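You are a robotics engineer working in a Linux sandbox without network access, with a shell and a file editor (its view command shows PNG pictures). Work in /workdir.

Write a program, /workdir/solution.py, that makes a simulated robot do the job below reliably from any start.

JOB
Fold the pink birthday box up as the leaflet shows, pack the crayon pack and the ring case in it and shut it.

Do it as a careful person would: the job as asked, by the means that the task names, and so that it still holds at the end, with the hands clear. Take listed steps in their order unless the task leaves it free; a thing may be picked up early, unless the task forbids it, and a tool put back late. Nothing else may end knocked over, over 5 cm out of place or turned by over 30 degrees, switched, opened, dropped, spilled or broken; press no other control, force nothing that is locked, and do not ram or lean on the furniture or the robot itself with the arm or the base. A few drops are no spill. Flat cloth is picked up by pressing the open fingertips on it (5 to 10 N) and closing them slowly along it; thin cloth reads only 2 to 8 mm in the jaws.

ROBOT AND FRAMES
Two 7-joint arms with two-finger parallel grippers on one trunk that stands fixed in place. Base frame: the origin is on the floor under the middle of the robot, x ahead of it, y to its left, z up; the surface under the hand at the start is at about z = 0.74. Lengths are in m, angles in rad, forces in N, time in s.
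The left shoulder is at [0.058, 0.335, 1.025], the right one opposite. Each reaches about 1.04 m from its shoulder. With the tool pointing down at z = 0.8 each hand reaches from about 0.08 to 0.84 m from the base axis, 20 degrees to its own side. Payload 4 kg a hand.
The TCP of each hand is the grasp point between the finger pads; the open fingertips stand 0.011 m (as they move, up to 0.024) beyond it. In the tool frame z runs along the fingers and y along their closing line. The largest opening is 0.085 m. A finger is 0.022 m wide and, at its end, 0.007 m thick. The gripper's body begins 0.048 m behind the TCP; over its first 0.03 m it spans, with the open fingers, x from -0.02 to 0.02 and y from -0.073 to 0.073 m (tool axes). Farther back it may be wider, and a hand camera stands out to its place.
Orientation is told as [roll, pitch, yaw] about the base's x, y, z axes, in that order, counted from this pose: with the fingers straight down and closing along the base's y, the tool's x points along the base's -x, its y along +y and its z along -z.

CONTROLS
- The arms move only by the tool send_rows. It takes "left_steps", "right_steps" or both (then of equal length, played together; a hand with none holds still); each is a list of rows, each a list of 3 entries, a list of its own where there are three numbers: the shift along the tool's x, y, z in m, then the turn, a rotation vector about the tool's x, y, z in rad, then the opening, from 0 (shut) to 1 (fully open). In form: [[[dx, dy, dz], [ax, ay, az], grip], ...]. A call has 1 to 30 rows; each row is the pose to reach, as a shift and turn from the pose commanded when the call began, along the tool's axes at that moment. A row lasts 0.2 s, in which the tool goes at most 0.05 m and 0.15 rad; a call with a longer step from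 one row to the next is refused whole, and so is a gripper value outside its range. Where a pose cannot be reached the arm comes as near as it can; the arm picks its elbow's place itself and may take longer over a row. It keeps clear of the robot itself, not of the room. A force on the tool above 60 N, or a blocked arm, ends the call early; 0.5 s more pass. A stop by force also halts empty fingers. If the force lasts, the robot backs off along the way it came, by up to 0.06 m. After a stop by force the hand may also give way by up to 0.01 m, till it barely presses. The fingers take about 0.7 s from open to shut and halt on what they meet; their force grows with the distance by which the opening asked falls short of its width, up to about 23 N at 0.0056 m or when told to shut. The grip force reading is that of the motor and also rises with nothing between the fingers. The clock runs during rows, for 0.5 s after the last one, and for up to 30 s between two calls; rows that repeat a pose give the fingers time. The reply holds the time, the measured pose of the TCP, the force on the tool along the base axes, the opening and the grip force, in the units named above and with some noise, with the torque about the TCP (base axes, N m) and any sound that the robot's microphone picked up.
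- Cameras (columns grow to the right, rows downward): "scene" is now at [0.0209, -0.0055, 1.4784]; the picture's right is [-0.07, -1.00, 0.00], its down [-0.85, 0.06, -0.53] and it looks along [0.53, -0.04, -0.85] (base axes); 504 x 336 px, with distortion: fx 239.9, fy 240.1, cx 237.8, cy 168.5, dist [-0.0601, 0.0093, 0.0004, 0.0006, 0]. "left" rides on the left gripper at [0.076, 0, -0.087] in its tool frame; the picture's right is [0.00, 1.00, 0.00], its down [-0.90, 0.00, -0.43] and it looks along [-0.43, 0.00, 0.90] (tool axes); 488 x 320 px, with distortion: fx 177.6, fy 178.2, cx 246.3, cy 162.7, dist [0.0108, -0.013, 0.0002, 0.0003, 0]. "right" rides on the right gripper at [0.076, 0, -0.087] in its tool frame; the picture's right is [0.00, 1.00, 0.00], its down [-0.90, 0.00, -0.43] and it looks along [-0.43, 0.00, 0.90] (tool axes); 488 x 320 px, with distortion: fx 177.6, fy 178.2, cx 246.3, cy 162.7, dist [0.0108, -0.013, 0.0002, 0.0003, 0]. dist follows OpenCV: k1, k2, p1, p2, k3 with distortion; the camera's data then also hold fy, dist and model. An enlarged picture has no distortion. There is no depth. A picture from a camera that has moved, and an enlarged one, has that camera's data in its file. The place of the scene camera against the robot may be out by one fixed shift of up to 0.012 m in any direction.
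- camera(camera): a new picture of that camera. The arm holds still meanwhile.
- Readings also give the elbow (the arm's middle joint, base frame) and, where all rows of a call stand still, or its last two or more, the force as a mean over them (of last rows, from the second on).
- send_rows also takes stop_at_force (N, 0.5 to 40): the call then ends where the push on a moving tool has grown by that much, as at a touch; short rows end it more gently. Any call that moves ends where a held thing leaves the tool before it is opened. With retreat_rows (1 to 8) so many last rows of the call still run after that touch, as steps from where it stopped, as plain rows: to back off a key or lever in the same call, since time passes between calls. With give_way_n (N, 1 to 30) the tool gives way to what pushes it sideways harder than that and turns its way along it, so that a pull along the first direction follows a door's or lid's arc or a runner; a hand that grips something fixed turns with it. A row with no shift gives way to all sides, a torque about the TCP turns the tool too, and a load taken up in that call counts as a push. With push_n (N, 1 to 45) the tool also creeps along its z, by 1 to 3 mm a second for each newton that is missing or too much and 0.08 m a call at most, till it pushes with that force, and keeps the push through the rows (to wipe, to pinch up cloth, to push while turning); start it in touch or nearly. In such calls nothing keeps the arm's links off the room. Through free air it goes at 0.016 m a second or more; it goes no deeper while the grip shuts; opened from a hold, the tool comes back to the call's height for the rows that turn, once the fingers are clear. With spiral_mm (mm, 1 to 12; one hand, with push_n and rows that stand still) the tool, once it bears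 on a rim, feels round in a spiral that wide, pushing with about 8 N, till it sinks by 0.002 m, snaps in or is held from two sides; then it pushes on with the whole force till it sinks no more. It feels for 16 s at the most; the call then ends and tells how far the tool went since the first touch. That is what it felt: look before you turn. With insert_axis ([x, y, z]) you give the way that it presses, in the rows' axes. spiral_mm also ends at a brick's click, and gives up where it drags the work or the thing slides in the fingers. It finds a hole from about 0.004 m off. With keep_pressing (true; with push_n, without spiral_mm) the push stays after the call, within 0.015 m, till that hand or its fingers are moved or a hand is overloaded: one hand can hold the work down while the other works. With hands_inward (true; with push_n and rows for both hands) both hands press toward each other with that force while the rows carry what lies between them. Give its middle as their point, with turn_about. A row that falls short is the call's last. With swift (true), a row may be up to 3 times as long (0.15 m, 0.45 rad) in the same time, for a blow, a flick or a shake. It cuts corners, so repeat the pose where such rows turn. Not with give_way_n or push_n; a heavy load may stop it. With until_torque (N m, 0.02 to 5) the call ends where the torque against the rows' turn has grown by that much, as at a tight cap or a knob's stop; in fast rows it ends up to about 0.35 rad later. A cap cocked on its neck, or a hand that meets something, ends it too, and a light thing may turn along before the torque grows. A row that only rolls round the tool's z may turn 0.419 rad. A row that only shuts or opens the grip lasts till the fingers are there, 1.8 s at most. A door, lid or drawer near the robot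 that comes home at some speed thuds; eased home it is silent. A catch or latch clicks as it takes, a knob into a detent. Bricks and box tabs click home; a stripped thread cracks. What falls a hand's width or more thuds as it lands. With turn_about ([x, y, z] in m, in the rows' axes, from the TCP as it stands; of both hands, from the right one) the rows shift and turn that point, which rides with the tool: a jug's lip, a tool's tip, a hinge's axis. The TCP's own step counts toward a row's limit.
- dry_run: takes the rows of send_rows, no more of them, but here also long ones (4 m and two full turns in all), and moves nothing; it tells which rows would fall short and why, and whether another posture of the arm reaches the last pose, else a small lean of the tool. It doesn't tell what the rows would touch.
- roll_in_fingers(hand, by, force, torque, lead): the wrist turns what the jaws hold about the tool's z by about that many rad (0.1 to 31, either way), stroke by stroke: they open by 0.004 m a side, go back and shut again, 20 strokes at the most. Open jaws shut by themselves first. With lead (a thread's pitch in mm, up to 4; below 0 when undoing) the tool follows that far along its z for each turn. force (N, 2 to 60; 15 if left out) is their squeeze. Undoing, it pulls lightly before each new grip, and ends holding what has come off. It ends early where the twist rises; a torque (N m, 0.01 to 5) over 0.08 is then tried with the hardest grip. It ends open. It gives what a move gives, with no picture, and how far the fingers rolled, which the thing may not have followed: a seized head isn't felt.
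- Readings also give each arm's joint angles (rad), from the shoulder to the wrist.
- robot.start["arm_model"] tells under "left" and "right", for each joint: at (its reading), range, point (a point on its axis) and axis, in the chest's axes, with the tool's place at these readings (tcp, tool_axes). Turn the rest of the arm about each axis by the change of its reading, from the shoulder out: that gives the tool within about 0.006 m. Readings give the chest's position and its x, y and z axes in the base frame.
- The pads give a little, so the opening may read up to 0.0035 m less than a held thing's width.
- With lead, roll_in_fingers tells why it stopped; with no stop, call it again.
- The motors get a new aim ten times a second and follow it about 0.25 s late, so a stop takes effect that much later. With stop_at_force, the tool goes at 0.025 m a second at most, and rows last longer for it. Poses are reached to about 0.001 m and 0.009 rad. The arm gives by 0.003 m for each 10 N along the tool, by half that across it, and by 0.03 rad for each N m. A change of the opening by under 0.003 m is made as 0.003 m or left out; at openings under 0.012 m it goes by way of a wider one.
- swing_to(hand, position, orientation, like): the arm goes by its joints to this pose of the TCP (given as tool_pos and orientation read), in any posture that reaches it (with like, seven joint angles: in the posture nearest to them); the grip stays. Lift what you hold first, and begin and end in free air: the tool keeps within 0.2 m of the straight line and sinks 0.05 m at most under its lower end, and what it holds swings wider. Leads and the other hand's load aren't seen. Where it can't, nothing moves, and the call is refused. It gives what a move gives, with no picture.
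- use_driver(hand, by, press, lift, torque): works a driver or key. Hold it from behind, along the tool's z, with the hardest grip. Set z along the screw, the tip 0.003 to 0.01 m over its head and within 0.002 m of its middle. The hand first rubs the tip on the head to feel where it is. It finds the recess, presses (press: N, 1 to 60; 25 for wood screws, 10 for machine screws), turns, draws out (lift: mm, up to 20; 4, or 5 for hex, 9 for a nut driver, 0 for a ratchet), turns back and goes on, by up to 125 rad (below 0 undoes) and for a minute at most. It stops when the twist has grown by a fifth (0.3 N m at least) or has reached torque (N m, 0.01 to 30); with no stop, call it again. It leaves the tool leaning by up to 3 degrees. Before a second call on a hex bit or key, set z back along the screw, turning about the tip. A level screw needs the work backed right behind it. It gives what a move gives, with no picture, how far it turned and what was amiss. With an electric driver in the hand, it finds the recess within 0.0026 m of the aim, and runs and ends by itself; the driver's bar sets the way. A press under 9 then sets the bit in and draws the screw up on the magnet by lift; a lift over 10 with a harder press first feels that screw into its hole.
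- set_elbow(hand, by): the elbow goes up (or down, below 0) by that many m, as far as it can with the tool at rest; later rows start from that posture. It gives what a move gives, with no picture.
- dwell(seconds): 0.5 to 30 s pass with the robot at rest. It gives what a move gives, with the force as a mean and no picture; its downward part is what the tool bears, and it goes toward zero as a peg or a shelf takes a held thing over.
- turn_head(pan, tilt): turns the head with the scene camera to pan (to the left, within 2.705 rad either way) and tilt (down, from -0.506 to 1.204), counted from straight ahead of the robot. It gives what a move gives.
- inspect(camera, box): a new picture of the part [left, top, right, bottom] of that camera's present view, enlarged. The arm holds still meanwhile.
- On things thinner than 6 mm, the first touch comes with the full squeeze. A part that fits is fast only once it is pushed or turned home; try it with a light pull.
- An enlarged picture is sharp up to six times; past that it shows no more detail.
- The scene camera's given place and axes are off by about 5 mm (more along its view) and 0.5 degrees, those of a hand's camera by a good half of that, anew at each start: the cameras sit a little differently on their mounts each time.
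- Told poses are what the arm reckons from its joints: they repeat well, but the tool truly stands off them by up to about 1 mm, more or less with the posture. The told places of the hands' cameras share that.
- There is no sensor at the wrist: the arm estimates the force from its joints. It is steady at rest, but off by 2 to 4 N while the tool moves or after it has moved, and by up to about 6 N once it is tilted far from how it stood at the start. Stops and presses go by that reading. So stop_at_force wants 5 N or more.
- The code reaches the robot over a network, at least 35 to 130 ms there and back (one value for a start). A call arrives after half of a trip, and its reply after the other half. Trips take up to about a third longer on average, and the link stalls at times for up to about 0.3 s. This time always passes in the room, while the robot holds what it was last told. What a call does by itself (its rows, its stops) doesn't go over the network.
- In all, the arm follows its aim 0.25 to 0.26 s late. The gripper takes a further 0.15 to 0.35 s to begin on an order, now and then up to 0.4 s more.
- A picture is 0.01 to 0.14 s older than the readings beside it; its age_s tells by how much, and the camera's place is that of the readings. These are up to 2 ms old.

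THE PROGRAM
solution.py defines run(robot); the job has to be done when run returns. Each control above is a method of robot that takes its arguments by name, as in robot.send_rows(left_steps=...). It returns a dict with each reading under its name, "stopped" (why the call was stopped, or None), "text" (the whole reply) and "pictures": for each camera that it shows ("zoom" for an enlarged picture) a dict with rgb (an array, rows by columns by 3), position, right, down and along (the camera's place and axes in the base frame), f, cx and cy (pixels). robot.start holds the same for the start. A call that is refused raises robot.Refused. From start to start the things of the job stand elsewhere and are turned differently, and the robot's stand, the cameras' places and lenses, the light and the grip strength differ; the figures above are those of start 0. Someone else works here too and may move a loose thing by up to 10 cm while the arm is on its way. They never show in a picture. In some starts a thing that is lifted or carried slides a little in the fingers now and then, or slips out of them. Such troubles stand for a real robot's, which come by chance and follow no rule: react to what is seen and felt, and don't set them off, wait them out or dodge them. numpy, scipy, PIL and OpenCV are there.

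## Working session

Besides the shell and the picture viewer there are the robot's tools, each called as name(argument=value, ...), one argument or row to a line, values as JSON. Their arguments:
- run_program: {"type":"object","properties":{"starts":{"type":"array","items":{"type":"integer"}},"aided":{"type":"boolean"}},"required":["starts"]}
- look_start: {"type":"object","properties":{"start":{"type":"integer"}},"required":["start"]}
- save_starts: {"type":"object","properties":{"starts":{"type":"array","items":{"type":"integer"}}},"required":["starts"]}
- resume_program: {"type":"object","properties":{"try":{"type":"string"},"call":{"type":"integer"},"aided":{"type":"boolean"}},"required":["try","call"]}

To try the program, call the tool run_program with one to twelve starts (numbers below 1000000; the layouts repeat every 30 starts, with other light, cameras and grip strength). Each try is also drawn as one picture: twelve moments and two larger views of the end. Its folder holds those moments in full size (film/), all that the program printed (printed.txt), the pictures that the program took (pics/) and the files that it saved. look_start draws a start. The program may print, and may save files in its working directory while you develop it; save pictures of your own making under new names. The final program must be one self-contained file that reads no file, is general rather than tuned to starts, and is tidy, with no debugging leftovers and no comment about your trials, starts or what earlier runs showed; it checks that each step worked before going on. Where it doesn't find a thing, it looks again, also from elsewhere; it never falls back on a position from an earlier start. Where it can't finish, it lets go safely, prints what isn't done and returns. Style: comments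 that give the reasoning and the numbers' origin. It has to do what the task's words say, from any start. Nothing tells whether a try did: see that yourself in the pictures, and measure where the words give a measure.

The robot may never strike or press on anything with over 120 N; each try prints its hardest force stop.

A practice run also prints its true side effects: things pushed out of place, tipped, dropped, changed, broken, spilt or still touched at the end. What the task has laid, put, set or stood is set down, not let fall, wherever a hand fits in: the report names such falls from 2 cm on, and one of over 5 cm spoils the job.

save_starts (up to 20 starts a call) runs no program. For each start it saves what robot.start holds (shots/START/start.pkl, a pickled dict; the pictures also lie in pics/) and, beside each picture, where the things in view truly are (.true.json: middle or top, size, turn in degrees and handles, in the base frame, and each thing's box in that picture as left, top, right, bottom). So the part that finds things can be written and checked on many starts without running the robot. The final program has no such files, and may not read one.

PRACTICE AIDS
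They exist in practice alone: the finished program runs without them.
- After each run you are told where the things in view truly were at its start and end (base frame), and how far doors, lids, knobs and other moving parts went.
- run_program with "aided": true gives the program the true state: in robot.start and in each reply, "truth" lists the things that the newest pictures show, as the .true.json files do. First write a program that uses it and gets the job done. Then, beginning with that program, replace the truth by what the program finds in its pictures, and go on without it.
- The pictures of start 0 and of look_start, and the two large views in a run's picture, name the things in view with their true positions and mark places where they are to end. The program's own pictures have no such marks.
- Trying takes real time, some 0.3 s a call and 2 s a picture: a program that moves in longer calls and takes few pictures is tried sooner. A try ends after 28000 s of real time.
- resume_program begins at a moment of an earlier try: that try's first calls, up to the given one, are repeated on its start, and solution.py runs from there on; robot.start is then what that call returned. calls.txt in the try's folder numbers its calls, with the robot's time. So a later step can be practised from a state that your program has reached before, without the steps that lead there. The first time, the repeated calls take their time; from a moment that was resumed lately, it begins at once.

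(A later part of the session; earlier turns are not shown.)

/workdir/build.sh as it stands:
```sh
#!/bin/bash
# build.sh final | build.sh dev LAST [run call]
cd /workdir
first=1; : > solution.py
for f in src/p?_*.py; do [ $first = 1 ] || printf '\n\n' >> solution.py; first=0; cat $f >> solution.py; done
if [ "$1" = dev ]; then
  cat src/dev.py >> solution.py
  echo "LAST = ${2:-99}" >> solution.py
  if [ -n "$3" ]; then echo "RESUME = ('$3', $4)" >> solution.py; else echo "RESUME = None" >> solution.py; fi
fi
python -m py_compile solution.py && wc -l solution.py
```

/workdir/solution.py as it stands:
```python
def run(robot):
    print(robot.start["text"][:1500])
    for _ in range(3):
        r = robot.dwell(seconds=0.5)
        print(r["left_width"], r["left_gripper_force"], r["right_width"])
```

resume_program(
  try="074_start201",
  call=266,
)

```text
start 201: the program ran to its end; ended at 514 s after 3 calls; force stops 0; side effects: none; picture: runs/075_start201/film.png
truly, at the start (base frame, m): pink birthday box middle [0.436, 0.011, 0.741], turned -81.0 degrees; crayon pack middle [0.588, -0.187, 0.748], turned 174.0 degrees; pink birthday box inside top [0.438, 0.012, 0.743], turned -81.0 degrees; ring case middle [0.516, 0.233, 0.753], turned -3.0 degrees; pink birthday box left lid wing middle [0.601, 0.135, 0.741], turned to 0.0 degrees (shut 90.0, open 0.0); pink birthday box left back ear middle [0.51, 0.132, 0.741], turned to 0.0 degrees (shut 90.0, open 0.0); pink birthday box right side middle [0.453, -0.094, 0.741], turned to -0.0 degrees (shut 90.0, open 0.0); pink birthday box right back ear middle [0.544, -0.08, 0.741], turned to 0.0 degrees (shut 90.0, open 0.0); pink birthday box right front ear middle [0.362, -0.109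, 0.741], turned to -0.0 degrees (shut 90.0, open 0.0); pink birthday box left side middle [0.42, 0.117, 0.741], turned to -0.0 degrees (shut 90.0, open 0.0); pink birthday box right lid wing middle [0.632, -0.055, 0.741], turned to 0.0 degrees (shut 90.0, open 0.0); pink birthday box lid middle [0.614, 0.04, 0.741], turned to -0.0 degrees (shut 90.0, open 0.0); pink birthday box back wall middle [0.528, 0.026, 0.741], turned to -0.0 degrees (shut 90.0, open 0.0); pink birthday box lid flap middle [0.695, 0.053, 0.741], turned to 0.0 degrees (shut 90.0, open 0.0); pink birthday box front wall middle [0.345, -0.003, 0.741], turned to -0.0 degrees (shut 90.0, open 0.0); screen frame middle [0.7, 0.545, 0.748], turned -10.0 degrees
truly, at the end (base frame, m): pink birthday box middle [0.41, 0.011, 0.741], turned -119.0 degrees; crayon pack middle [0.401, -0.013, 0.751], turned 151.0 degrees; pink birthday box inside top [0.411, 0.01, 0.743], turned -119.0 degrees; ring case middle [0.47, 0.16, 0.753], turned 1.0 degrees; pink birthday box left side middle [0.45, 0.083, 0.767], turned to 88.8 degrees (shut 90.0, open 0.0); pink birthday box left front ear middle [0.38, 0.088, 0.768], turned to 89.6 degrees (shut 90.0, open 0.0); pink birthday box left back ear middle [0.494, 0.025, 0.768], turned to 82.8 degrees (shut 90.0, open 0.0); pink birthday box inner wall middle [0.358, 0.04, 0.769], turned to 99.1 degrees (shut 90.0, open 0.0); pink birthday box front wall middle [0.351, 0.043, 0.767], turned to 89.5 degrees (shut 90.0, open 0.0); pink birthday box wall top middle [0.354, 0.042, 0.793], turned to 79.9 degrees (shut 90.0, open 0.0); pink birthday box left lid wing middle [0.605, -0.013, 0.76], turned to 98.6 degrees (shut 90.0, open 0.0); pink birthday box back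 wall middle [0.49, -0.034, 0.742], turned to 0.0 degrees (shut 90.0, open 0.0); pink birthday box right front ear middle [0.329, -0.004, 0.768], turned to 89.6 degrees (shut 90.0, open 0.0); pink birthday box right back ear middle [0.441, -0.068, 0.768], turned to 85.4 degrees (shut 90.0, open 0.0); pink birthday box right lid wing middle [0.533, -0.143, 0.76], turned to 97.1 degrees (shut 90.0, open 0.0); pink birthday box lid middle [0.566, -0.076, 0.742], turned to -0.1 degrees (shut 90.0, open 0.0)
truly, parts that move: pink birthday box left lid wing turns from 90 (shut) to 0 (open) degrees: 0 at the start, 0 to 171.9 on the way, 98.6 at the end; pink birthday box left back ear turns from 90 (shut) to 0 (open) degrees: 0 at the start, -28.9 to 146.7 on the way, 82.8 at the end; pink birthday box right side turns from 90 (shut) to 0 (open) degrees: -0 at the start, -0 to 150.5 on the way, 88.8 at the end; pink birthday box right back ear turns from 90 (shut) to 0 (open) degrees: 0 at the start, -42.6 to 146.4 on the way, 85.4 at the end; pink birthday box right front ear turns from 90 (shut) to 0 (open) degrees: -0 at the start, -42.7 to 146.9 on the way, 89.6 at the end; pink birthday box left side turns from 90 (shut) to 0 (open) degrees: -0 at the start, -0 to 147.2 on the way, 88.8 at the end; pink birthday box right lid wing turns from 90 (shut) to 0 (open) degrees: 0 at the start, 0 to 169.5 on the way, 97.1 at the end; pink birthday box lid turns from 90 (shut) to 0 (open) degrees: -0 at the start, -0.1 to 0.2 on the way, -0.1 at the end
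t: 510.8
left_tool_pos: [0.5119, 0.2251, 0.7698]
left_orientation: [0.001, -0.002, 3.058]
left_contact_force: [-1.0, 1.1, -1.4]
left_mean force: [-0.87, 1.24, -1.54]
left_torque: [-0.12, -0.11, -0.02]
left_width: 0.044
left_gripper_force: 0.1
left_joint angles: [-0.25, 0.908, -0.775, 1.768, 0.838, 0.833, -0.852]
left_elbow: [0.3771, 0.4179, 1.2869]
right_tool_pos: [0.4, -0.3698, 0.9147]
right_orientation: [-0.004, 0.0, 3.142]
right_contact_force: [-0.7, 1.7, 0.8]
right_mean force: [-0.77, 1.61, 0.76]
right_torque: [-0.26, 0.0, -0.03]
right_width: 0.0
right_gripper_force: 21.2
right_joint angles: [-0.84, 0.412, -0.944, 2.014, 0.415, 0.918, -0.323]
right_elbow: [0.163, -0.4567, 1.4121]
left joints allow a turn about the tool's z of: [4.189, -3.84]
chest position: [-0.0, 0.0, 1.0248]
chest axes: [[1.0, 0.0, 0.0], [0.0, 1.0, 0.0], [0.0, 0.0, 1.0]]
head pan, tilt: [0.0, 1.028]
0.044 0.1 0.0
0.044 0.0 0.0
0.044 0.0 0.0
```

```bash
cd /workdir && ./build.sh final && cmp solution.py /tmp/final_a.py && echo same
```

```text
1702 solution.py
same
```

run_program(
  starts=[205,206,207,208,209,210,211,212,213,214],
)

```text
start 205: the program ran to its end; ended at 599 s after 319 calls; force stops 0; side effects: none; picture: runs/076_start205/film.png
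truly, at the start (base frame, m): pink birthday box middle [0.483, -0.098, 0.742], turned -126.0 degrees; crayon pack middle [0.595, -0.268, 0.751], turned -40.0 degrees; pink birthday box inside top [0.484, -0.099, 0.743], turned -126.0 degrees; ring case middle [0.491, 0.154, 0.753], turned 38.0 degrees; pink birthday box right lid wing middle [0.572, -0.283, 0.741], turned to 0.0 degrees (shut 90.0, open 0.0); pink birthday box right back ear middle [0.493, -0.238, 0.742], turned to 0.0 degrees (shut 90.0, open 0.0); pink birthday box left front ear middle [0.472, 0.043, 0.742], turned to -0.0 degrees (shut 90.0, open 0.0); pink birthday box lid middle [0.627, -0.204, 0.741], turned to 0.0 degrees (shut 90.0, open 0.0); pink birthday box left side middle [0.546, -0.011, 0.742], turned to -0.0 degrees (shut 90.0, open 0.0); pink birthday box lid flap middle [0.693, -0.253, 0.741], turned to 0.0 degrees (shut 90.0, open 0.0); pink birthday box right side middle [0.419, -0.184, 0.741], turned to 0.0 degrees (shut 90.0, open 0.0); pink birthday box back wall middle [0.557, -0.152, 0.741], turned to -0.0 degrees (shut 90.0, open 0.0); pink birthday box wall top middle [0.385, -0.026, 0.741], turned to 0.0 degrees (shut 90.0, open 0.0); pink birthday box inner wall middle [0.362, -0.009, 0.741], turned to 0.0 degrees (shut 90.0, open 0.0); pink birthday box front wall middle [0.408, -0.043, 0.741], turned to -0.0 degrees (shut 90.0, open 0.0); pink birthday box left back ear middle [0.62, -0.066, 0.742], turned to 0.0 degrees (shut 90.0, open 0.0)
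truly, at the end (base frame, m): pink birthday box middle [0.415, 0.011, 0.741], turned -118.0 degrees; crayon pack middle [0.406, -0.016, 0.751], turned -29.0 degrees; pink birthday box inside top [0.416, 0.01, 0.743], turned -118.0 degrees; ring case middle [0.436, 0.04, 0.756], turned 152.0 degrees; pink birthday box left side middle [0.454, 0.083, 0.767], turned to 89.4 degrees (shut 90.0, open 0.0); pink birthday box left lid wing middle [0.454, 0.074, 0.773], turned to 97.8 degrees (shut 90.0, open 0.0); pink birthday box right back ear middle [0.445, -0.066, 0.767], turned to 89.8 degrees (shut 90.0, open 0.0); pink birthday box right lid wing middle [0.382, -0.059, 0.772], turned to 89.8 degrees (shut 90.0, open 0.0); pink birthday box right side middle [0.376, -0.061, 0.767], turned to 89.4 degrees (shut 90.0, open 0.0); screen frame middle [0.7, 0.445, 0.748], turned -10.0 degrees; pink birthday box wall top middle [0.359, 0.041, 0.793], turned to 78.4 degrees (shut 90.0, open 0.0); pink birthday box front wall middle [0.356, 0.043, 0.767], turned to 89.6 degrees (shut 90.0, open 0.0); pink birthday box inner wall middle [0.362, 0.04, 0.769], turned to 100.6 degrees (shut 90.0, open 0.0); pink birthday box lid flap middle [0.366, 0.037, 0.769], turned to 86.4 degrees (shut 90.0, open 0.0); pink birthday box lid middle [0.421, 0.008, 0.791], turned to 93.4 degrees (shut 90.0, open 0.0); pink birthday box left back ear middle [0.496, 0.028, 0.767], turned to 89.7 degrees (shut 90.0, open 0.0)
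truly, parts that move: pink birthday box right lid wing turns from 90 (shut) to 0 (open) degrees: 0 at the start, 0 to 172 on the way, 89.8 at the end; pink birthday box right back ear turns from 90 (shut) to 0 (open) degrees: 0 at the start, -32.1 to 148.3 on the way, 89.8 at the end; pink birthday box left front ear turns from 90 (shut) to 0 (open) degrees: -0 at the start, -37.9 to 145.9 on the way, 89.6 at the end; pink birthday box lid turns from 90 (shut) to 0 (open) degrees: 0 at the start, -0.2 to 93.4 on the way, 93.4 at the end; pink birthday box left side turns from 90 (shut) to 0 (open) degrees: -0 at the start, -0 to 149.4 on the way, 89.4 at the end; pink birthday box lid flap turns from 90 (shut) to 0 (open) degrees: 0 at the start, 0 to 99.1 on the way, 86.4 at the end; pink birthday box right side turns from 90 (shut) to 0 (open) degrees: 0 at the start, 0 to 148 on the way, 89.4 at the end; pink birthday box back wall turns from 90 (shut) to 0 (open) degrees: -0 at the start, -0.3 to 90.5 on the way, 87.6 at the end
The box is folded, packed and shut.

start 206: the program ran to its end; ended at 584 s after 306 calls; force stops 0; side effects: none; picture: runs/076_start206/film.png
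truly, at the start (base frame, m): pink birthday box middle [0.537, 0.013, 0.742], turned -95.0 degrees; crayon pack middle [0.508, -0.294, 0.748], turned 164.0 degrees; pink birthday box inside top [0.538, 0.013, 0.743], turned -95.0 degrees; ring case middle [0.579, 0.247, 0.753], turned 128.0 degrees; pink birthday box left front ear middle [0.454, 0.128, 0.742], turned to -0.0 degrees (shut 90.0, open 0.0); pink birthday box left side middle [0.546, 0.12, 0.742], turned to -0.0 degrees (shut 90.0, open 0.0); pink birthday box right front ear middle [0.435, -0.085, 0.742], turned to -0.0 degrees (shut 90.0, open 0.0); pink birthday box wall top middle [0.416, 0.024, 0.742], turned to -0.0 degrees (shut 90.0, open 0.0); pink birthday box inner wall middle [0.388, 0.027, 0.742], turned to 0.0 degrees (shut 90.0, open 0.0); pink birthday box front wall middle [0.445, 0.022, 0.742], turned to -0.1 degrees (shut 90.0, open 0.0); pink birthday box right side middle [0.527, -0.093, 0.742], turned to -0.0 degrees (shut 90.0, open 0.0); pink birthday box left back ear middle [0.638, 0.112, 0.742], turned to -0.0 degrees (shut 90.0, open 0.0); pink birthday box right back ear middle [0.619, -0.101, 0.742], turned to -0.0 degrees (shut 90.0, open 0.0); pink birthday box back wall middle [0.629, 0.005, 0.742], turned to -0.0 degrees (shut 90.0, open 0.0); pink birthday box right lid wing middle [0.71, -0.099, 0.742], turned to -0.0 degrees (shut 90.0, open 0.0); pink birthday box left lid wing middle [0.727, 0.093, 0.742], turned to -0.0 degrees (shut 90.0, open 0.0)
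truly, at the end (base frame, m): pink birthday box middle [0.43, 0.008, 0.741], turned -118.0 degrees; crayon pack middle [0.423, -0.018, 0.751], turned 152.0 degrees; pink birthday box inside top [0.432, 0.008, 0.743], turned -118.0 degrees; ring case middle [0.451, 0.037, 0.756], turned -116.0 degrees; pink birthday box left side middle [0.469, 0.08, 0.767], turned to 89.4 degrees (shut 90.0, open 0.0); pink birthday box left lid wing middle [0.47, 0.072, 0.773], turned to 98.3 degrees (shut 90.0, open 0.0); pink birthday box right lid wing middle [0.398, -0.061, 0.772], turned to 90.2 degrees (shut 90.0, open 0.0); pink birthday box right side middle [0.392, -0.064, 0.767], turned to 89.5 degrees (shut 90.0, open 0.0); pink birthday box right back ear middle [0.461, -0.068, 0.767], turned to 89.7 degrees (shut 90.0, open 0.0); pink birthday box wall top middle [0.374, 0.039, 0.793], turned to 78.0 degrees (shut 90.0, open 0.0); pink birthday box front wall middle [0.372, 0.04, 0.767], turned to 89.6 degrees (shut 90.0, open 0.0); pink birthday box inner wall middle [0.378, 0.037, 0.769], turned to 101.0 degrees (shut 90.0, open 0.0); pink birthday box lid flap middle [0.382, 0.035, 0.769], turned to 86.3 degrees (shut 90.0, open 0.0); pink birthday box lid middle [0.437, 0.005, 0.791], turned to 93.4 degrees (shut 90.0, open 0.0); pink birthday box back wall middle [0.49, -0.024, 0.767], turned to 87.6 degrees (shut 90.0, open 0.0); pink birthday box left back ear middle [0.511, 0.025, 0.767], turned to 89.6 degrees (shut 90.0, open 0.0)
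truly, parts that move: pink birthday box left front ear turns from 90 (shut) to 0 (open) degrees: -0 at the start, -31.5 to 148.6 on the way, 89.6 at the end; pink birthday box left side turns from 90 (shut) to 0 (open) degrees: -0 at the start, -0 to 147.8 on the way, 89.4 at the end; pink birthday box right front ear turns from 90 (shut) to 0 (open) degrees: -0 at the start, -42 to 148.9 on the way, 89.6 at the end; pink birthday box wall top turns from 90 (shut) to 0 (open) degrees: -0 at the start, -0 to 79.5 on the way, 78 at the end; pink birthday box inner wall turns from 90 (shut) to 0 (open) degrees: 0 at the start, -2.5 to 125.2 on the way, 101 at the end; pink birthday box front wall turns from 90 (shut) to 0 (open) degrees: -0.1 at the start, -2.8 to 90.5 on the way, 89.6 at the end; pink birthday box right side turns from 90 (shut) to 0 (open) degrees: -0 at the start, -0 to 150.4 on the way, 89.5 at the end; pink birthday box left back ear turns from 90 (shut) to 0 (open) degrees: -0 at the start, -31.4 to 146.7 on the way, 89.6 at the end
The box is folded, packed and shut.

start 207: the program ran to its end; ended at 552 s after 294 calls; force stops 0; side effects: none; picture: runs/076_start207/film.png
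truly, at the start (base frame, m): pink birthday box middle [0.469, -0.002, 0.741], turned -69.0 degrees; crayon pack middle [0.634, -0.246, 0.748], turned -48.0 degrees; pink birthday box inside top [0.47, -0.001, 0.743], turned -69.0 degrees; ring case middle [0.404, 0.204, 0.753], turned 156.0 degrees; pink birthday box left back ear middle [0.515, 0.131, 0.741], turned to 0.0 degrees (shut 90.0, open 0.0); pink birthday box left lid wing middle [0.604, 0.154, 0.741], turned to 0.0 degrees (shut 90.0, open 0.0); pink birthday box left side middle [0.43, 0.098, 0.741], turned to -0.0 degrees (shut 90.0, open 0.0); pink birthday box back wall middle [0.555, 0.032, 0.741], turned to -0.0 degrees (shut 90.0, open 0.0); pink birthday box lid middle [0.636, 0.063, 0.741], turned to -0.0 degrees (shut 90.0, open 0.0); pink birthday box left front ear middle [0.344, 0.064, 0.741], turned to -0.0 degrees (shut 90.0, open 0.0); pink birthday box lid flap middle [0.713, 0.093, 0.741], turned to 0.0 degrees (shut 90.0, open 0.0); pink birthday box right front ear middle [0.421, -0.135, 0.741], turned to -0.0 degrees (shut 90.0, open 0.0); pink birthday box right side middle [0.508, -0.102, 0.741], turned to -0.0 degrees (shut 90.0, open 0.0); pink birthday box front wall middle [0.383, -0.035, 0.741], turned to -0.0 degrees (shut 90.0, open 0.0); pink birthday box right lid wing middle [0.673, -0.025, 0.741], turned to 0.0 degrees (shut 90.0, open 0.0); pink birthday box right back ear middle [0.593, -0.068, 0.741], turned to 0.0 degrees (shut 90.0, open 0.0)
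truly, at the end (base frame, m): pink birthday box middle [0.41, 0.012, 0.741], turned -118.0 degrees; crayon pack middle [0.403, -0.013, 0.751], turned -28.0 degrees; pink birthday box inside top [0.412, 0.011, 0.743], turned -118.0 degrees; ring case middle [0.432, 0.042, 0.756], turned -118.0 degrees; pink birthday box left side middle [0.448, 0.084, 0.767], turned to 89.3 degrees (shut 90.0, open 0.0); pink birthday box left lid wing middle [0.449, 0.076, 0.773], turned to 96.9 degrees (shut 90.0, open 0.0); pink birthday box right back ear middle [0.442, -0.065, 0.767], turned to 89.7 degrees (shut 90.0, open 0.0); pink birthday box right lid wing middle [0.378, -0.058, 0.773], turned to 90.2 degrees (shut 90.0, open 0.0); pink birthday box right side middle [0.372, -0.061, 0.767], turned to 89.3 degrees (shut 90.0, open 0.0); screen frame middle [0.7, 0.445, 0.748], turned -10.0 degrees; pink birthday box wall top middle [0.354, 0.041, 0.793], turned to 78.1 degrees (shut 90.0, open 0.0); pink birthday box front wall middle [0.351, 0.043, 0.767], turned to 89.6 degrees (shut 90.0, open 0.0); pink birthday box inner wall middle [0.357, 0.039, 0.769], turned to 100.9 degrees (shut 90.0, open 0.0); pink birthday box lid flap middle [0.361, 0.037, 0.77], turned to 86.9 degrees (shut 90.0, open 0.0); pink birthday box lid middle [0.417, 0.008, 0.792], turned to 92.9 degrees (shut 90.0, open 0.0); pink birthday box back wall middle [0.47, -0.02, 0.767], turned to 87.6 degrees (shut 90.0, open 0.0)
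truly, parts that move: pink birthday box left back ear turns from 90 (shut) to 0 (open) degrees: 0 at the start, -27.9 to 148.6 on the way, 89.6 at the end; pink birthday box left lid wing turns from 90 (shut) to 0 (open) degrees: 0 at the start, 0 to 170.7 on the way, 96.9 at the end; pink birthday box left side turns from 90 (shut) to 0 (open) degrees: -0 at the start, -0 to 146.9 on the way, 89.3 at the end; pink birthday box back wall turns from 90 (shut) to 0 (open) degrees: -0 at the start, -0.5 to 90.5 on the way, 87.6 at the end; pink birthday box lid turns from 90 (shut) to 0 (open) degrees: -0 at the start, -0.4 to 92.9 on the way, 92.9 at the end; pink birthday box left front ear turns from 90 (shut) to 0 (open) degrees: -0 at the start, -27.9 to 151.5 on the way, 89.6 at the end; pink birthday box lid flap turns from 90 (shut) to 0 (open) degrees: 0 at the start, 0 to 101.3 on the way, 86.9 at the end; pink birthday box right front ear turns from 90 (shut) to 0 (open) degrees: -0 at the start, -50.1 to 147.7 on the way, 89.6 at the end
The box is folded, packed and shut.

start 208: the program ran to its end; ended at 977 s after 536 calls; force stops 0; side effects: none; picture: runs/076_start208/film.png
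truly, at the start (base frame, m): pink birthday box middle [0.459, 0.078, 0.741], turned -98.0 degrees; crayon pack middle [0.483, -0.128, 0.748], turned -17.0 degrees; pink birthday box inside top [0.46, 0.078, 0.743], turned -98.0 degrees; ring case middle [0.43, 0.327, 0.753], turned -171.0 degrees; pink birthday box right front ear middle [0.352, -0.014, 0.741], turned to -0.0 degrees (shut 90.0, open 0.0); pink birthday box right side middle [0.443, -0.028, 0.741], turned to -0.0 degrees (shut 90.0, open 0.0); pink birthday box left side middle [0.474, 0.185, 0.741], turned to -0.0 degrees (shut 90.0, open 0.0); pink birthday box front wall middle [0.367, 0.092, 0.741], turned to -0.0 degrees (shut 90.0, open 0.0); pink birthday box left back ear middle [0.565, 0.171, 0.741], turned to 0.0 degrees (shut 90.0, open 0.0); pink birthday box left front ear middle [0.383, 0.198, 0.741], turned to -0.0 degrees (shut 90.0, open 0.0); pink birthday box wall top middle [0.339, 0.096, 0.741], turned to -0.0 degrees (shut 90.0, open 0.0); pink birthday box right back ear middle [0.534, -0.041, 0.741], turned to 0.0 degrees (shut 90.0, open 0.0); pink birthday box inner wall middle [0.311, 0.1, 0.741], turned to -0.0 degrees (shut 90.0, open 0.0); screen frame middle [0.65, 0.595, 0.748], turned -10.0 degrees; pink birthday box back wall middle [0.55, 0.065, 0.741], turned to -0.0 degrees (shut 90.0, open 0.0); pink birthday box left lid wing middle [0.653, 0.147, 0.741], turned to 0.0 degrees (shut 90.0, open 0.0)
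truly, at the end (base frame, m): pink birthday box middle [0.408, 0.038, 0.741], turned -118.0 degrees; crayon pack middle [0.4, 0.013, 0.751], turned -28.0 degrees; ring case middle [0.431, 0.068, 0.756], turned -116.0 degrees; pink birthday box left side middle [0.446, 0.111, 0.767], turned to 89.3 degrees (shut 90.0, open 0.0); pink birthday box left lid wing middle [0.446, 0.102, 0.774], turned to 98.1 degrees (shut 90.0, open 0.0); pink birthday box wall top middle [0.352, 0.068, 0.793], turned to 79.6 degrees (shut 90.0, open 0.0); pink birthday box front wall middle [0.349, 0.069, 0.767], turned to 89.5 degrees (shut 90.0, open 0.0); pink birthday box inner wall middle [0.355, 0.066, 0.769], turned to 99.5 degrees (shut 90.0, open 0.0); pink birthday box lid flap middle [0.359, 0.064, 0.771], turned to 87.4 degrees (shut 90.0, open 0.0); pink birthday box lid middle [0.414, 0.035, 0.792], turned to 92.3 degrees (shut 90.0, open 0.0); pink birthday box right back ear middle [0.44, -0.038, 0.767], turned to 89.4 degrees (shut 90.0, open 0.0); pink birthday box right lid wing middle [0.376, -0.032, 0.773], turned to 90.0 degrees (shut 90.0, open 0.0); pink birthday box right side middle [0.37, -0.034, 0.767], turned to 89.3 degrees (shut 90.0, open 0.0); screen frame middle [0.65, 0.595, 0.748], turned -10.0 degrees; pink birthday box back wall middle [0.468, 0.007, 0.767], turned to 87.8 degrees (shut 90.0, open 0.0)
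truly, parts that move: pink birthday box right front ear turns from 90 (shut) to 0 (open) degrees: -0 at the start, -42.3 to 147.6 on the way, 89.6 at the end; pink birthday box right side turns from 90 (shut) to 0 (open) degrees: -0 at the start, -0 to 150.4 on the way, 89.3 at the end; pink birthday box left side turns from 90 (shut) to 0 (open) degrees: -0 at the start, -0 to 148.1 on the way, 89.3 at the end; pink birthday box front wall turns from 90 (shut) to 0 (open) degrees: -0 at the start, -2.7 to 90.5 on the way, 89.5 at the end; pink birthday box left back ear turns from 90 (shut) to 0 (open) degrees: 0 at the start, -32.7 to 146.6 on the way, 89.4 at the end; pink birthday box left front ear turns from 90 (shut) to 0 (open) degrees: -0 at the start, -32.8 to 149.1 on the way, 89.6 at the end; pink birthday box wall top turns from 90 (shut) to 0 (open) degrees: -0 at the start, -0 to 81.2 on the way, 79.6 at the end; pink birthday box right back ear turns from 90 (shut) to 0 (open) degrees: 0 at the start, -42.2 to 147.8 on the way, 89.4 at the end
The box is folded, packed and shut.

start 209: the program ran to its end; ended at 640 s after 334 calls; force stops 0; side effects: none; picture: runs/076_start209/film.png
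truly, at the start (base frame, m): pink birthday box middle [0.498, 0.043, 0.741], turned -66.0 degrees; crayon pack middle [0.39, -0.185, 0.748], turned 52.0 degrees; pink birthday box inside top [0.499, 0.044, 0.743], turned -66.0 degrees; ring case middle [0.499, 0.258, 0.753], turned -83.0 degrees; pink birthday box right front ear middle [0.457, -0.093, 0.741], turned to -0.0 degrees (shut 90.0, open 0.0); pink birthday box right side middle [0.542, -0.055, 0.741], turned to -0.0 degrees (shut 90.0, open 0.0); pink birthday box right back ear middle [0.625, -0.017, 0.741], turned to 0.0 degrees (shut 90.0, open 0.0); pink birthday box front wall middle [0.414, 0.005, 0.741], turned to -0.0 degrees (shut 90.0, open 0.0); pink birthday box wall top middle [0.387, -0.007, 0.741], turned to -0.0 degrees (shut 90.0, open 0.0); pink birthday box inner wall middle [0.361, -0.019, 0.741], turned to -0.0 degrees (shut 90.0, open 0.0); pink birthday box left side middle [0.453, 0.141, 0.741], turned to -0.0 degrees (shut 90.0, open 0.0); pink birthday box left front ear middle [0.369, 0.102, 0.741], turned to -0.0 degrees (shut 90.0, open 0.0); pink birthday box left back ear middle [0.537, 0.178, 0.741], turned to 0.0 degrees (shut 90.0, open 0.0); pink birthday box back wall middle [0.582, 0.081, 0.741], turned to -0.0 degrees (shut 90.0, open 0.0); pink birthday box left lid wing middle [0.624, 0.206, 0.741], turned to 0.0 degrees (shut 90.0, open 0.0); pink birthday box right lid wing middle [0.703, 0.031, 0.741], turned to 0.0 degrees (shut 90.0, open 0.0)
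truly, at the end (base frame, m): pink birthday box middle [0.454, 0.041, 0.741], turned -119.0 degrees; crayon pack middle [0.446, 0.016, 0.751], turned -28.0 degrees; pink birthday box inside top [0.455, 0.04, 0.743], turned -119.0 degrees; ring case middle [0.476, 0.072, 0.756], turned -28.0 degrees; pink birthday box left side middle [0.493, 0.113, 0.767], turned to 89.4 degrees (shut 90.0, open 0.0); pink birthday box left lid wing middle [0.492, 0.105, 0.772], turned to 98.7 degrees (shut 90.0, open 0.0); pink birthday box wall top middle [0.398, 0.072, 0.793], turned to 78.5 degrees (shut 90.0, open 0.0); pink birthday box front wall middle [0.395, 0.073, 0.767], turned to 89.6 degrees (shut 90.0, open 0.0); pink birthday box inner wall middle [0.402, 0.07, 0.769], turned to 100.5 degrees (shut 90.0, open 0.0); pink birthday box lid flap middle [0.405, 0.068, 0.769], turned to 88.8 degrees (shut 90.0, open 0.0); pink birthday box lid middle [0.458, 0.039, 0.791], turned to 91.4 degrees (shut 90.0, open 0.0); pink birthday box left back ear middle [0.535, 0.057, 0.767], turned to 89.6 degrees (shut 90.0, open 0.0); pink birthday box right side middle [0.415, -0.031, 0.767], turned to 89.4 degrees (shut 90.0, open 0.0); pink birthday box right lid wing middle [0.419, -0.028, 0.772], turned to 90.3 degrees (shut 90.0, open 0.0); pink birthday box right back ear middle [0.484, -0.036, 0.767], turned to 89.6 degrees (shut 90.0, open 0.0); pink birthday box back wall middle [0.512, 0.009, 0.767], turned to 89.9 degrees (shut 90.0, open 0.0)
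truly, parts that move: pink birthday box right front ear turns from 90 (shut) to 0 (open) degrees: -0 at the start, -41.3 to 152.6 on the way, 89.6 at the end; pink birthday box right side turns from 90 (shut) to 0 (open) degrees: -0 at the start, -0 to 150.2 on the way, 89.4 at the end; pink birthday box right back ear turns from 90 (shut) to 0 (open) degrees: 0 at the start, -41.3 to 147.1 on the way, 89.6 at the end; pink birthday box front wall turns from 90 (shut) to 0 (open) degrees: -0 at the start, -2.7 to 90.5 on the way, 89.6 at the end; pink birthday box wall top turns from 90 (shut) to 0 (open) degrees: -0 at the start, -0 to 79.9 on the way, 78.5 at the end; pink birthday box inner wall turns from 90 (shut) to 0 (open) degrees: -0 at the start, -2.3 to 128.4 on the way, 100.5 at the end; pink birthday box left side turns from 90 (shut) to 0 (open) degrees: -0 at the start, -0 to 147.3 on the way, 89.4 at the end; pink birthday box left front ear turns from 90 (shut) to 0 (open) degrees: -0 at the start, -29.2 to 91 on the way, 89.6 at the end
The box is folded, packed and shut.

start 210: the program ran to its end; ended at 580 s after 308 calls; force stops 0; side effects: none; picture: runs/076_start210/film.png
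truly, at the start (base frame, m): pink birthday box middle [0.5, -0.011, 0.742], turned -121.0 degrees; crayon pack middle [0.434, -0.213, 0.748], turned -19.0 degrees; pink birthday box inside top [0.501, -0.012, 0.743], turned -121.0 degrees; ring case middle [0.589, 0.204, 0.753], turned 167.0 degrees; pink birthday box right back ear middle [0.524, -0.15, 0.742], turned to -0.0 degrees (shut 90.0, open 0.0); pink birthday box right lid wing middle [0.607, -0.187, 0.742], turned to -0.0 degrees (shut 90.0, open 0.0); pink birthday box right side middle [0.445, -0.103, 0.742], turned to -0.0 degrees (shut 90.0, open 0.0); pink birthday box back wall middle [0.579, -0.059, 0.742], turned to -0.1 degrees (shut 90.0, open 0.0); pink birthday box lid middle [0.654, -0.103, 0.742], turned to 0.1 degrees (shut 90.0, open 0.0); pink birthday box right front ear middle [0.365, -0.055, 0.742], turned to -0.0 degrees (shut 90.0, open 0.0); pink birthday box left front ear middle [0.476, 0.128, 0.742], turned to -0.0 degrees (shut 90.0, open 0.0); pink birthday box lid flap middle [0.724, -0.146, 0.742], turned to -0.0 degrees (shut 90.0, open 0.0); pink birthday box wall top middle [0.396, 0.051, 0.742], turned to -0.0 degrees (shut 90.0, open 0.0); pink birthday box inner wall middle [0.372, 0.066, 0.742], turned to 0.0 degrees (shut 90.0, open 0.0); pink birthday box front wall middle [0.421, 0.036, 0.742], turned to -0.1 degrees (shut 90.0, open 0.0); pink birthday box left side middle [0.555, 0.081, 0.742], turned to -0.0 degrees (shut 90.0, open 0.0)
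truly, at the end (base frame, m): pink birthday box middle [0.452, 0.01, 0.741], turned -118.0 degrees; crayon pack middle [0.444, -0.016, 0.751], turned -29.0 degrees; pink birthday box inside top [0.454, 0.009, 0.743], turned -118.0 degrees; ring case middle [0.472, 0.035, 0.756], turned -119.0 degrees; pink birthday box left side middle [0.491, 0.082, 0.767], turned to 89.3 degrees (shut 90.0, open 0.0); pink birthday box left lid wing middle [0.49, 0.074, 0.773], turned to 98.7 degrees (shut 90.0, open 0.0); pink birthday box right side middle [0.413, -0.062, 0.767], turned to 89.3 degrees (shut 90.0, open 0.0); pink birthday box right lid wing middle [0.418, -0.059, 0.773], turned to 90.0 degrees (shut 90.0, open 0.0); pink birthday box right back ear middle [0.482, -0.067, 0.767], turned to 89.6 degrees (shut 90.0, open 0.0); pink birthday box wall top middle [0.396, 0.04, 0.793], turned to 78.1 degrees (shut 90.0, open 0.0); pink birthday box front wall middle [0.393, 0.041, 0.767], turned to 89.6 degrees (shut 90.0, open 0.0); pink birthday box inner wall middle [0.4, 0.038, 0.769], turned to 100.9 degrees (shut 90.0, open 0.0); pink birthday box lid flap middle [0.403, 0.036, 0.77], turned to 89.1 degrees (shut 90.0, open 0.0); pink birthday box lid middle [0.457, 0.007, 0.792], turned to 91.1 degrees (shut 90.0, open 0.0); pink birthday box back wall middle [0.511, -0.022, 0.767], turned to 89.8 degrees (shut 90.0, open 0.0); pink birthday box left back ear middle [0.533, 0.026, 0.767], turned to 89.6 degrees (shut 90.0, open 0.0)
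truly, parts that move: pink birthday box right back ear turns from 90 (shut) to 0 (open) degrees: -0 at the start, -37.4 to 147.5 on the way, 89.6 at the end; pink birthday box right lid wing turns from 90 (shut) to 0 (open) degrees: -0 at the start, -0 to 171.9 on the way, 90 at the end; pink birthday box right side turns from 90 (shut) to 0 (open) degrees: -0 at the start, -0 to 149.2 on the way, 89.3 at the end; pink birthday box back wall turns from 90 (shut) to 0 (open) degrees: -0.1 at the start, -0.1 to 90.5 on the way, 89.8 at the end; pink birthday box lid turns from 90 (shut) to 0 (open) degrees: 0.1 at the start, -0.1 to 91.1 on the way, 91.1 at the end; pink birthday box right front ear turns from 90 (shut) to 0 (open) degrees: -0 at the start, -37.4 to 147.6 on the way, 89.6 at the end; pink birthday box left front ear turns from 90 (shut) to 0 (open) degrees: -0 at the start, -29.4 to 147.9 on the way, 89.6 at the end; pink birthday box lid flap turns from 90 (shut) to 0 (open) degrees: -0 at the start, -0 to 102.2 on the way, 89.1 at the end
The box is folded, packed and shut.

start 211: the program ran to its end; ended at 597 s after 306 calls; force stops 0; side effects: none; picture: runs/076_start211/film.png
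truly, at the start (base frame, m): pink birthday box middle [0.494, -0.073, 0.742], turned -122.0 degrees; crayon pack middle [0.425, -0.277, 0.748], turned 34.0 degrees; pink birthday box inside top [0.495, -0.074, 0.743], turned -122.0 degrees; ring case middle [0.4, 0.224, 0.753], turned 172.0 degrees; pink birthday box left front ear middle [0.472, 0.067, 0.742], turned to -0.0 degrees (shut 90.0, open 0.0); pink birthday box left side middle [0.55, 0.018, 0.742], turned to -0.0 degrees (shut 90.0, open 0.0); pink birthday box right back ear middle [0.515, -0.213, 0.742], turned to -0.0 degrees (shut 90.0, open 0.0); pink birthday box right side middle [0.437, -0.164, 0.742], turned to -0.0 degrees (shut 90.0, open 0.0); pink birthday box right lid wing middle [0.598, -0.251, 0.742], turned to -0.0 degrees (shut 90.0, open 0.0); pink birthday box back wall middle [0.572, -0.122, 0.742], turned to -0.0 degrees (shut 90.0, open 0.0); pink birthday box wall top middle [0.391, -0.009, 0.742], turned to -0.0 degrees (shut 90.0, open 0.0); pink birthday box front wall middle [0.415, -0.024, 0.742], turned to -0.1 degrees (shut 90.0, open 0.0); pink birthday box inner wall middle [0.367, 0.006, 0.742], turned to 0.0 degrees (shut 90.0, open 0.0); pink birthday box lid middle [0.646, -0.168, 0.742], turned to 0.1 degrees (shut 90.0, open 0.0); pink birthday box left back ear middle [0.628, -0.031, 0.742], turned to -0.0 degrees (shut 90.0, open 0.0); pink birthday box right front ear middle [0.359, -0.115, 0.742], turned to -0.0 degrees (shut 90.0, open 0.0)
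truly, at the end (base frame, m): pink birthday box middle [0.414, 0.012, 0.741], turned -119.0 degrees; crayon pack middle [0.406, -0.013, 0.751], turned -29.0 degrees; pink birthday box inside top [0.416, 0.011, 0.743], turned -119.0 degrees; ring case middle [0.436, 0.04, 0.756], turned -118.0 degrees; pink birthday box left side middle [0.454, 0.084, 0.767], turned to 89.2 degrees (shut 90.0, open 0.0); pink birthday box left lid wing middle [0.453, 0.076, 0.773], turned to 98.9 degrees (shut 90.0, open 0.0); pink birthday box right back ear middle [0.444, -0.065, 0.767], turned to 89.5 degrees (shut 90.0, open 0.0); pink birthday box right lid wing middle [0.379, -0.056, 0.773], turned to 90.3 degrees (shut 90.0, open 0.0); pink birthday box right side middle [0.374, -0.059, 0.767], turned to 89.2 degrees (shut 90.0, open 0.0); screen frame middle [0.7, 0.445, 0.748], turned -10.0 degrees; pink birthday box wall top middle [0.359, 0.043, 0.793], turned to 79.0 degrees (shut 90.0, open 0.0); pink birthday box front wall middle [0.356, 0.045, 0.767], turned to 89.5 degrees (shut 90.0, open 0.0); pink birthday box inner wall middle [0.362, 0.041, 0.769], turned to 100.0 degrees (shut 90.0, open 0.0); pink birthday box lid flap middle [0.366, 0.04, 0.771], turned to 88.9 degrees (shut 90.0, open 0.0); pink birthday box lid middle [0.419, 0.009, 0.792], turned to 91.2 degrees (shut 90.0, open 0.0); pink birthday box left back ear middle [0.496, 0.028, 0.767], turned to 89.5 degrees (shut 90.0, open 0.0)
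truly, parts that move: pink birthday box left front ear turns from 90 (shut) to 0 (open) degrees: -0 at the start, -35.4 to 149.2 on the way, 89.6 at the end; pink birthday box left side turns from 90 (shut) to 0 (open) degrees: -0 at the start, -0 to 148.7 on the way, 89.2 at the end; pink birthday box right back ear turns from 90 (shut) to 0 (open) degrees: -0 at the start, -35.5 to 148.7 on the way, 89.5 at the end; pink birthday box right side turns from 90 (shut) to 0 (open) degrees: -0 at the start, -0 to 148.8 on the way, 89.2 at the end; pink birthday box right lid wing turns from 90 (shut) to 0 (open) degrees: -0 at the start, -0 to 170.6 on the way, 90.3 at the end; pink birthday box back wall turns from 90 (shut) to 0 (open) degrees: -0 at the start, -0.2 to 90.5 on the way, 89.2 at the end; pink birthday box wall top turns from 90 (shut) to 0 (open) degrees: -0 at the start, -0 to 80.7 on the way, 79 at the end; pink birthday box front wall turns from 90 (shut) to 0 (open) degrees: -0.1 at the start, -2.9 to 90.5 on the way, 89.5 at the end
The box is folded, packed and shut.

start 212: the program ran to its end; ended at 651 s after 340 calls; force stops 0; side effects: none; picture: runs/076_start212/film.png
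truly, at the start (base frame, m): pink birthday box middle [0.524, -0.005, 0.741], turned -149.0 degrees; crayon pack middle [0.375, -0.144, 0.748], turned -175.0 degrees; pink birthday box inside top [0.525, -0.006, 0.743], turned -149.0 degrees; ring case middle [0.745, 0.146, 0.753], turned -127.0 degrees; pink birthday box right back ear middle [0.479, -0.138, 0.741], turned to 0.0 degrees (shut 90.0, open 0.0); pink birthday box right lid wing middle [0.535, -0.21, 0.741], turned to 0.0 degrees (shut 90.0, open 0.0); pink birthday box right side middle [0.432, -0.06, 0.741], turned to -0.0 degrees (shut 90.0, open 0.0); pink birthday box back wall middle [0.572, -0.084, 0.741], turned to -0.0 degrees (shut 90.0, open 0.0); pink birthday box lid middle [0.616, -0.159, 0.741], turned to -0.0 degrees (shut 90.0, open 0.0); pink birthday box right front ear middle [0.385, 0.02, 0.741], turned to -0.0 degrees (shut 90.0, open 0.0); pink birthday box lid flap middle [0.658, -0.229, 0.741], turned to 0.0 degrees (shut 90.0, open 0.0); pink birthday box front wall middle [0.477, 0.075, 0.741], turned to -0.0 degrees (shut 90.0, open 0.0)
truly, at the end (base frame, m): pink birthday box middle [0.458, 0.019, 0.741], turned -120.0 degrees; crayon pack middle [0.45, -0.007, 0.751], turned 150.0 degrees; pink birthday box inside top [0.459, 0.018, 0.743], turned -120.0 degrees; ring case middle [0.477, 0.042, 0.756], turned -30.0 degrees; pink birthday box left side middle [0.499, 0.089, 0.767], turned to 89.3 degrees (shut 90.0, open 0.0); pink birthday box left lid wing middle [0.497, 0.081, 0.773], turned to 98.7 degrees (shut 90.0, open 0.0); pink birthday box wall top middle [0.403, 0.051, 0.793], turned to 80.3 degrees (shut 90.0, open 0.0); pink birthday box front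 wall middle [0.4, 0.052, 0.767], turned to 89.5 degrees (shut 90.0, open 0.0); pink birthday box right side middle [0.416, -0.052, 0.767], turned to 89.3 degrees (shut 90.0, open 0.0); pink birthday box right lid wing middle [0.421, -0.049, 0.773], turned to 90.3 degrees (shut 90.0, open 0.0); pink birthday box inner wall middle [0.406, 0.049, 0.768], turned to 98.8 degrees (shut 90.0, open 0.0); pink birthday box right back ear middle [0.485, -0.059, 0.767], turned to 89.5 degrees (shut 90.0, open 0.0); pink birthday box lid flap middle [0.409, 0.047, 0.77], turned to 88.7 degrees (shut 90.0, open 0.0); pink birthday box lid middle [0.462, 0.016, 0.792], turned to 91.4 degrees (shut 90.0, open 0.0); pink birthday box left back ear middle [0.539, 0.033, 0.767], turned to 89.5 degrees (shut 90.0, open 0.0); pink birthday box back wall middle [0.515, -0.015, 0.767], turned to 89.2 degrees (shut 90.0, open 0.0)
truly, parts that move: pink birthday box right back ear turns from 90 (shut) to 0 (open) degrees: 0 at the start, -37.2 to 149.9 on the way, 89.5 at the end; pink birthday box right lid wing turns from 90 (shut) to 0 (open) degrees: 0 at the start, 0 to 172 on the way, 90.3 at the end; pink birthday box right side turns from 90 (shut) to 0 (open) degrees: -0 at the start, -0 to 149.2 on the way, 89.3 at the end; pink birthday box back wall turns from 90 (shut) to 0 (open) degrees: -0 at the start, -0.8 to 90.5 on the way, 89.2 at the end; pink birthday box lid turns from 90 (shut) to 0 (open) degrees: -0 at the start, -0.1 to 91.4 on the way, 91.4 at the end; pink birthday box right front ear turns from 90 (shut) to 0 (open) degrees: -0 at the start, -37.3 to 156.9 on the way, 89.6 at the end; pink birthday box lid flap turns from 90 (shut) to 0 (open) degrees: 0 at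 the start, 0 to 100.5 on the way, 88.7 at the end; pink birthday box front wall turns from 90 (shut) to 0 (open) degrees: -0 at the start, -3.3 to 90.6 on the way, 89.5 at the end
The box is folded, packed and shut.

start 213: the program ran to its end; ended at 686 s after 348 calls; force stops 0; side effects: none; picture: runs/076_start213/film.png
truly, at the start (base frame, m): pink birthday box middle [0.486, -0.108, 0.741], turned -126.0 degrees; crayon pack middle [0.583, -0.314, 0.751], turned -54.0 degrees; pink birthday box inside top [0.488, -0.109, 0.743], turned -126.0 degrees; ring case middle [0.697, 0.009, 0.753], turned 78.0 degrees; pink birthday box right lid wing middle [0.578, -0.292, 0.741], turned to -0.0 degrees (shut 90.0, open 0.0); pink birthday box right back ear middle [0.498, -0.248, 0.742], turned to 0.0 degrees (shut 90.0, open 0.0); pink birthday box left front ear middle [0.474, 0.033, 0.741], turned to 0.0 degrees (shut 90.0, open 0.0); pink birthday box left side middle [0.549, -0.021, 0.741], turned to -0.0 degrees (shut 90.0, open 0.0); pink birthday box right side middle [0.424, -0.195, 0.742], turned to 0.0 degrees (shut 90.0, open 0.0); pink birthday box left back ear middle [0.623, -0.075, 0.741], turned to 0.0 degrees (shut 90.0, open 0.0); pink birthday box front wall middle [0.412, -0.054, 0.741], turned to 0.0 degrees (shut 90.0, open 0.0); pink birthday box wall top middle [0.388, -0.037, 0.741], turned to 0.0 degrees (shut 90.0, open 0.0); pink birthday box inner wall middle [0.365, -0.02, 0.741], turned to 0.0 degrees (shut 90.0, open 0.0); pink birthday box lid middle [0.632, -0.213, 0.741], turned to 0.0 degrees (shut 90.0, open 0.0); pink birthday box back wall middle [0.561, -0.162, 0.741], turned to -0.0 degrees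 (shut 90.0, open 0.0); pink birthday box lid flap middle [0.699, -0.261, 0.741], turned to 0.0 degrees (shut 90.0, open 0.0)
truly, at the end (base frame, m): pink birthday box middle [0.412, -0.013, 0.741], turned -119.0 degrees; crayon pack middle [0.405, -0.038, 0.751], turned -29.0 degrees; pink birthday box inside top [0.414, -0.014, 0.743], turned -119.0 degrees; ring case middle [0.435, 0.014, 0.756], turned 150.0 degrees; pink birthday box right back ear middle [0.442, -0.091, 0.767], turned to 89.5 degrees (shut 90.0, open 0.0); pink birthday box right lid wing middle [0.379, -0.082, 0.773], turned to 90.7 degrees (shut 90.0, open 0.0); pink birthday box right side middle [0.373, -0.085, 0.767], turned to 89.3 degrees (shut 90.0, open 0.0); screen frame middle [0.7, 0.395, 0.748], turned -10.0 degrees; pink birthday box left side middle [0.452, 0.058, 0.767], turned to 89.3 degrees (shut 90.0, open 0.0); pink birthday box left lid wing middle [0.452, 0.049, 0.773], turned to 99.0 degrees (shut 90.0, open 0.0); pink birthday box back wall middle [0.471, -0.046, 0.767], turned to 87.9 degrees (shut 90.0, open 0.0); pink birthday box wall top middle [0.357, 0.018, 0.793], turned to 76.0 degrees (shut 90.0, open 0.0); pink birthday box lid middle [0.418, -0.017, 0.792], turned to 92.7 degrees (shut 90.0, open 0.0); pink birthday box front wall middle [0.354, 0.019, 0.767], turned to 89.6 degrees (shut 90.0, open 0.0); pink birthday box inner wall middle [0.36, 0.016, 0.769], turned to 103.0 degrees (shut 90.0, open 0.0); pink birthday box lid flap middle [0.364, 0.014, 0.77], turned to 87.1 degrees (shut 90.0, open 0.0)
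truly, parts that move: pink birthday box right lid wing turns from 90 (shut) to 0 (open) degrees: -0 at the start, -0 to 172 on the way, 90.7 at the end; pink birthday box right back ear turns from 90 (shut) to 0 (open) degrees: 0 at the start, -46 to 146.5 on the way, 89.5 at the end; pink birthday box left front ear turns from 90 (shut) to 0 (open) degrees: 0 at the start, -27.9 to 127.6 on the way, 89.6 at the end; pink birthday box left side turns from 90 (shut) to 0 (open) degrees: -0 at the start, -0 to 146.9 on the way, 89.3 at the end; pink birthday box right side turns from 90 (shut) to 0 (open) degrees: 0 at the start, 0 to 151.4 on the way, 89.3 at the end; pink birthday box left back ear turns from 90 (shut) to 0 (open) degrees: 0 at the start, -27.9 to 146.9 on the way, 89.5 at the end; pink birthday box front wall turns from 90 (shut) to 0 (open) degrees: 0 at the start, -2.6 to 90.6 on the way, 89.6 at the end; pink birthday box wall top turns from 90 (shut) to 0 (open) degrees: 0 at the start, -0.4 to 79.4 on the way, 76 at the end
The box is folded, packed and shut.

start 214: the program ran to its end; ended at 584 s after 309 calls; force stops 0; side effects: none; picture: runs/076_start214/film.png
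truly, at the start (base frame, m): pink birthday box middle [0.428, 0.048, 0.741], turned -62.0 degrees; crayon pack middle [0.527, -0.171, 0.748], turned -114.0 degrees; pink birthday box inside top [0.43, 0.049, 0.743], turned -62.0 degrees; ring case middle [0.525, 0.324, 0.753], turned 1.0 degrees; pink birthday box right side middle [0.479, -0.046, 0.741], turned to -0.0 degrees (shut 90.0, open 0.0); pink birthday box left lid wing middle [0.543, 0.219, 0.741], turned to 0.0 degrees (shut 90.0, open 0.0); pink birthday box left back ear middle [0.458, 0.186, 0.741], turned to 0.0 degrees (shut 90.0, open 0.0); pink birthday box right front ear middle [0.397, -0.09, 0.741], turned to -0.0 degrees (shut 90.0, open 0.0); pink birthday box right back ear middle [0.559, -0.003, 0.741], turned to 0.0 degrees (shut 90.0, open 0.0); pink birthday box lid middle [0.586, 0.133, 0.741], turned to -0.0 degrees (shut 90.0, open 0.0); pink birthday box back wall middle [0.509, 0.092, 0.741], turned to -0.0 degrees (shut 90.0, open 0.0); pink birthday box left side middle [0.377, 0.142, 0.741], turned to -0.0 degrees (shut 90.0, open 0.0); pink birthday box lid flap middle [0.659, 0.172, 0.741], turned to 0.0 degrees (shut 90.0, open 0.0); pink birthday box front wall middle [0.347, 0.004, 0.741], turned to -0.0 degrees (shut 90.0, open 0.0); pink birthday box right lid wing middle [0.634, 0.05, 0.741], turned to 0.0 degrees (shut 90.0, open 0.0); pink birthday box wall top middle [0.321, -0.009, 0.741], turned to -0.0 degrees (shut 90.0, open 0.0)
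truly, at the end (base frame, m): pink birthday box middle [0.409, 0.012, 0.741], turned -119.0 degrees; crayon pack middle [0.401, -0.013, 0.751], turned 151.0 degrees; ring case middle [0.43, 0.041, 0.756], turned 63.0 degrees; pink birthday box left side middle [0.448, 0.083, 0.767], turned to 89.4 degrees (shut 90.0, open 0.0); pink birthday box left lid wing middle [0.448, 0.075, 0.772], turned to 98.7 degrees (shut 90.0, open 0.0); pink birthday box right back ear middle [0.439, -0.066, 0.767], turned to 89.5 degrees (shut 90.0, open 0.0); pink birthday box right lid wing middle [0.375, -0.057, 0.772], turned to 90.2 degrees (shut 90.0, open 0.0); pink birthday box right side middle [0.369, -0.06, 0.767], turned to 89.4 degrees (shut 90.0, open 0.0); pink birthday box wall top middle [0.353, 0.042, 0.793], turned to 78.3 degrees (shut 90.0, open 0.0); pink birthday box front wall middle [0.35, 0.044, 0.767], turned to 89.6 degrees (shut 90.0, open 0.0); pink birthday box inner wall middle [0.357, 0.041, 0.769], turned to 100.7 degrees (shut 90.0, open 0.0); pink birthday box lid flap middle [0.36, 0.039, 0.769], turned to 87.4 degrees (shut 90.0, open 0.0); pink birthday box lid middle [0.414, 0.009, 0.791], turned to 92.5 degrees (shut 90.0, open 0.0); screen frame middle [0.7, 0.545, 0.748], turned -10.0 degrees; pink birthday box back wall middle [0.468, -0.021, 0.767], turned to 88.6 degrees (shut 90.0, open 0.0)
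truly, parts that move: pink birthday box right side turns from 90 (shut) to 0 (open) degrees: -0 at the start, -0 to 152.2 on the way, 89.4 at the end; pink birthday box left lid wing turns from 90 (shut) to 0 (open) degrees: 0 at the start, 0 to 172 on the way, 98.7 at the end; pink birthday box left back ear turns from 90 (shut) to 0 (open) degrees: 0 at the start, -28.8 to 147.3 on the way, 89.5 at the end; pink birthday box right front ear turns from 90 (shut) to 0 (open) degrees: -0 at the start, -49.3 to 145.6 on the way, 89.6 at the end; pink birthday box right back ear turns from 90 (shut) to 0 (open) degrees: 0 at the start, -49.2 to 147.9 on the way, 89.5 at the end; pink birthday box lid turns from 90 (shut) to 0 (open) degrees: -0 at the start, -0.4 to 92.5 on the way, 92.5 at the end; pink birthday box back wall turns from 90 (shut) to 0 (open) degrees: -0 at the start, -0.2 to 90.5 on the way, 88.6 at the end; pink birthday box left side turns from 90 (shut) to 0 (open) degrees: -0 at the start, -0 to 147.2 on the way, 89.4 at the end
The box is folded, packed and shut.
```

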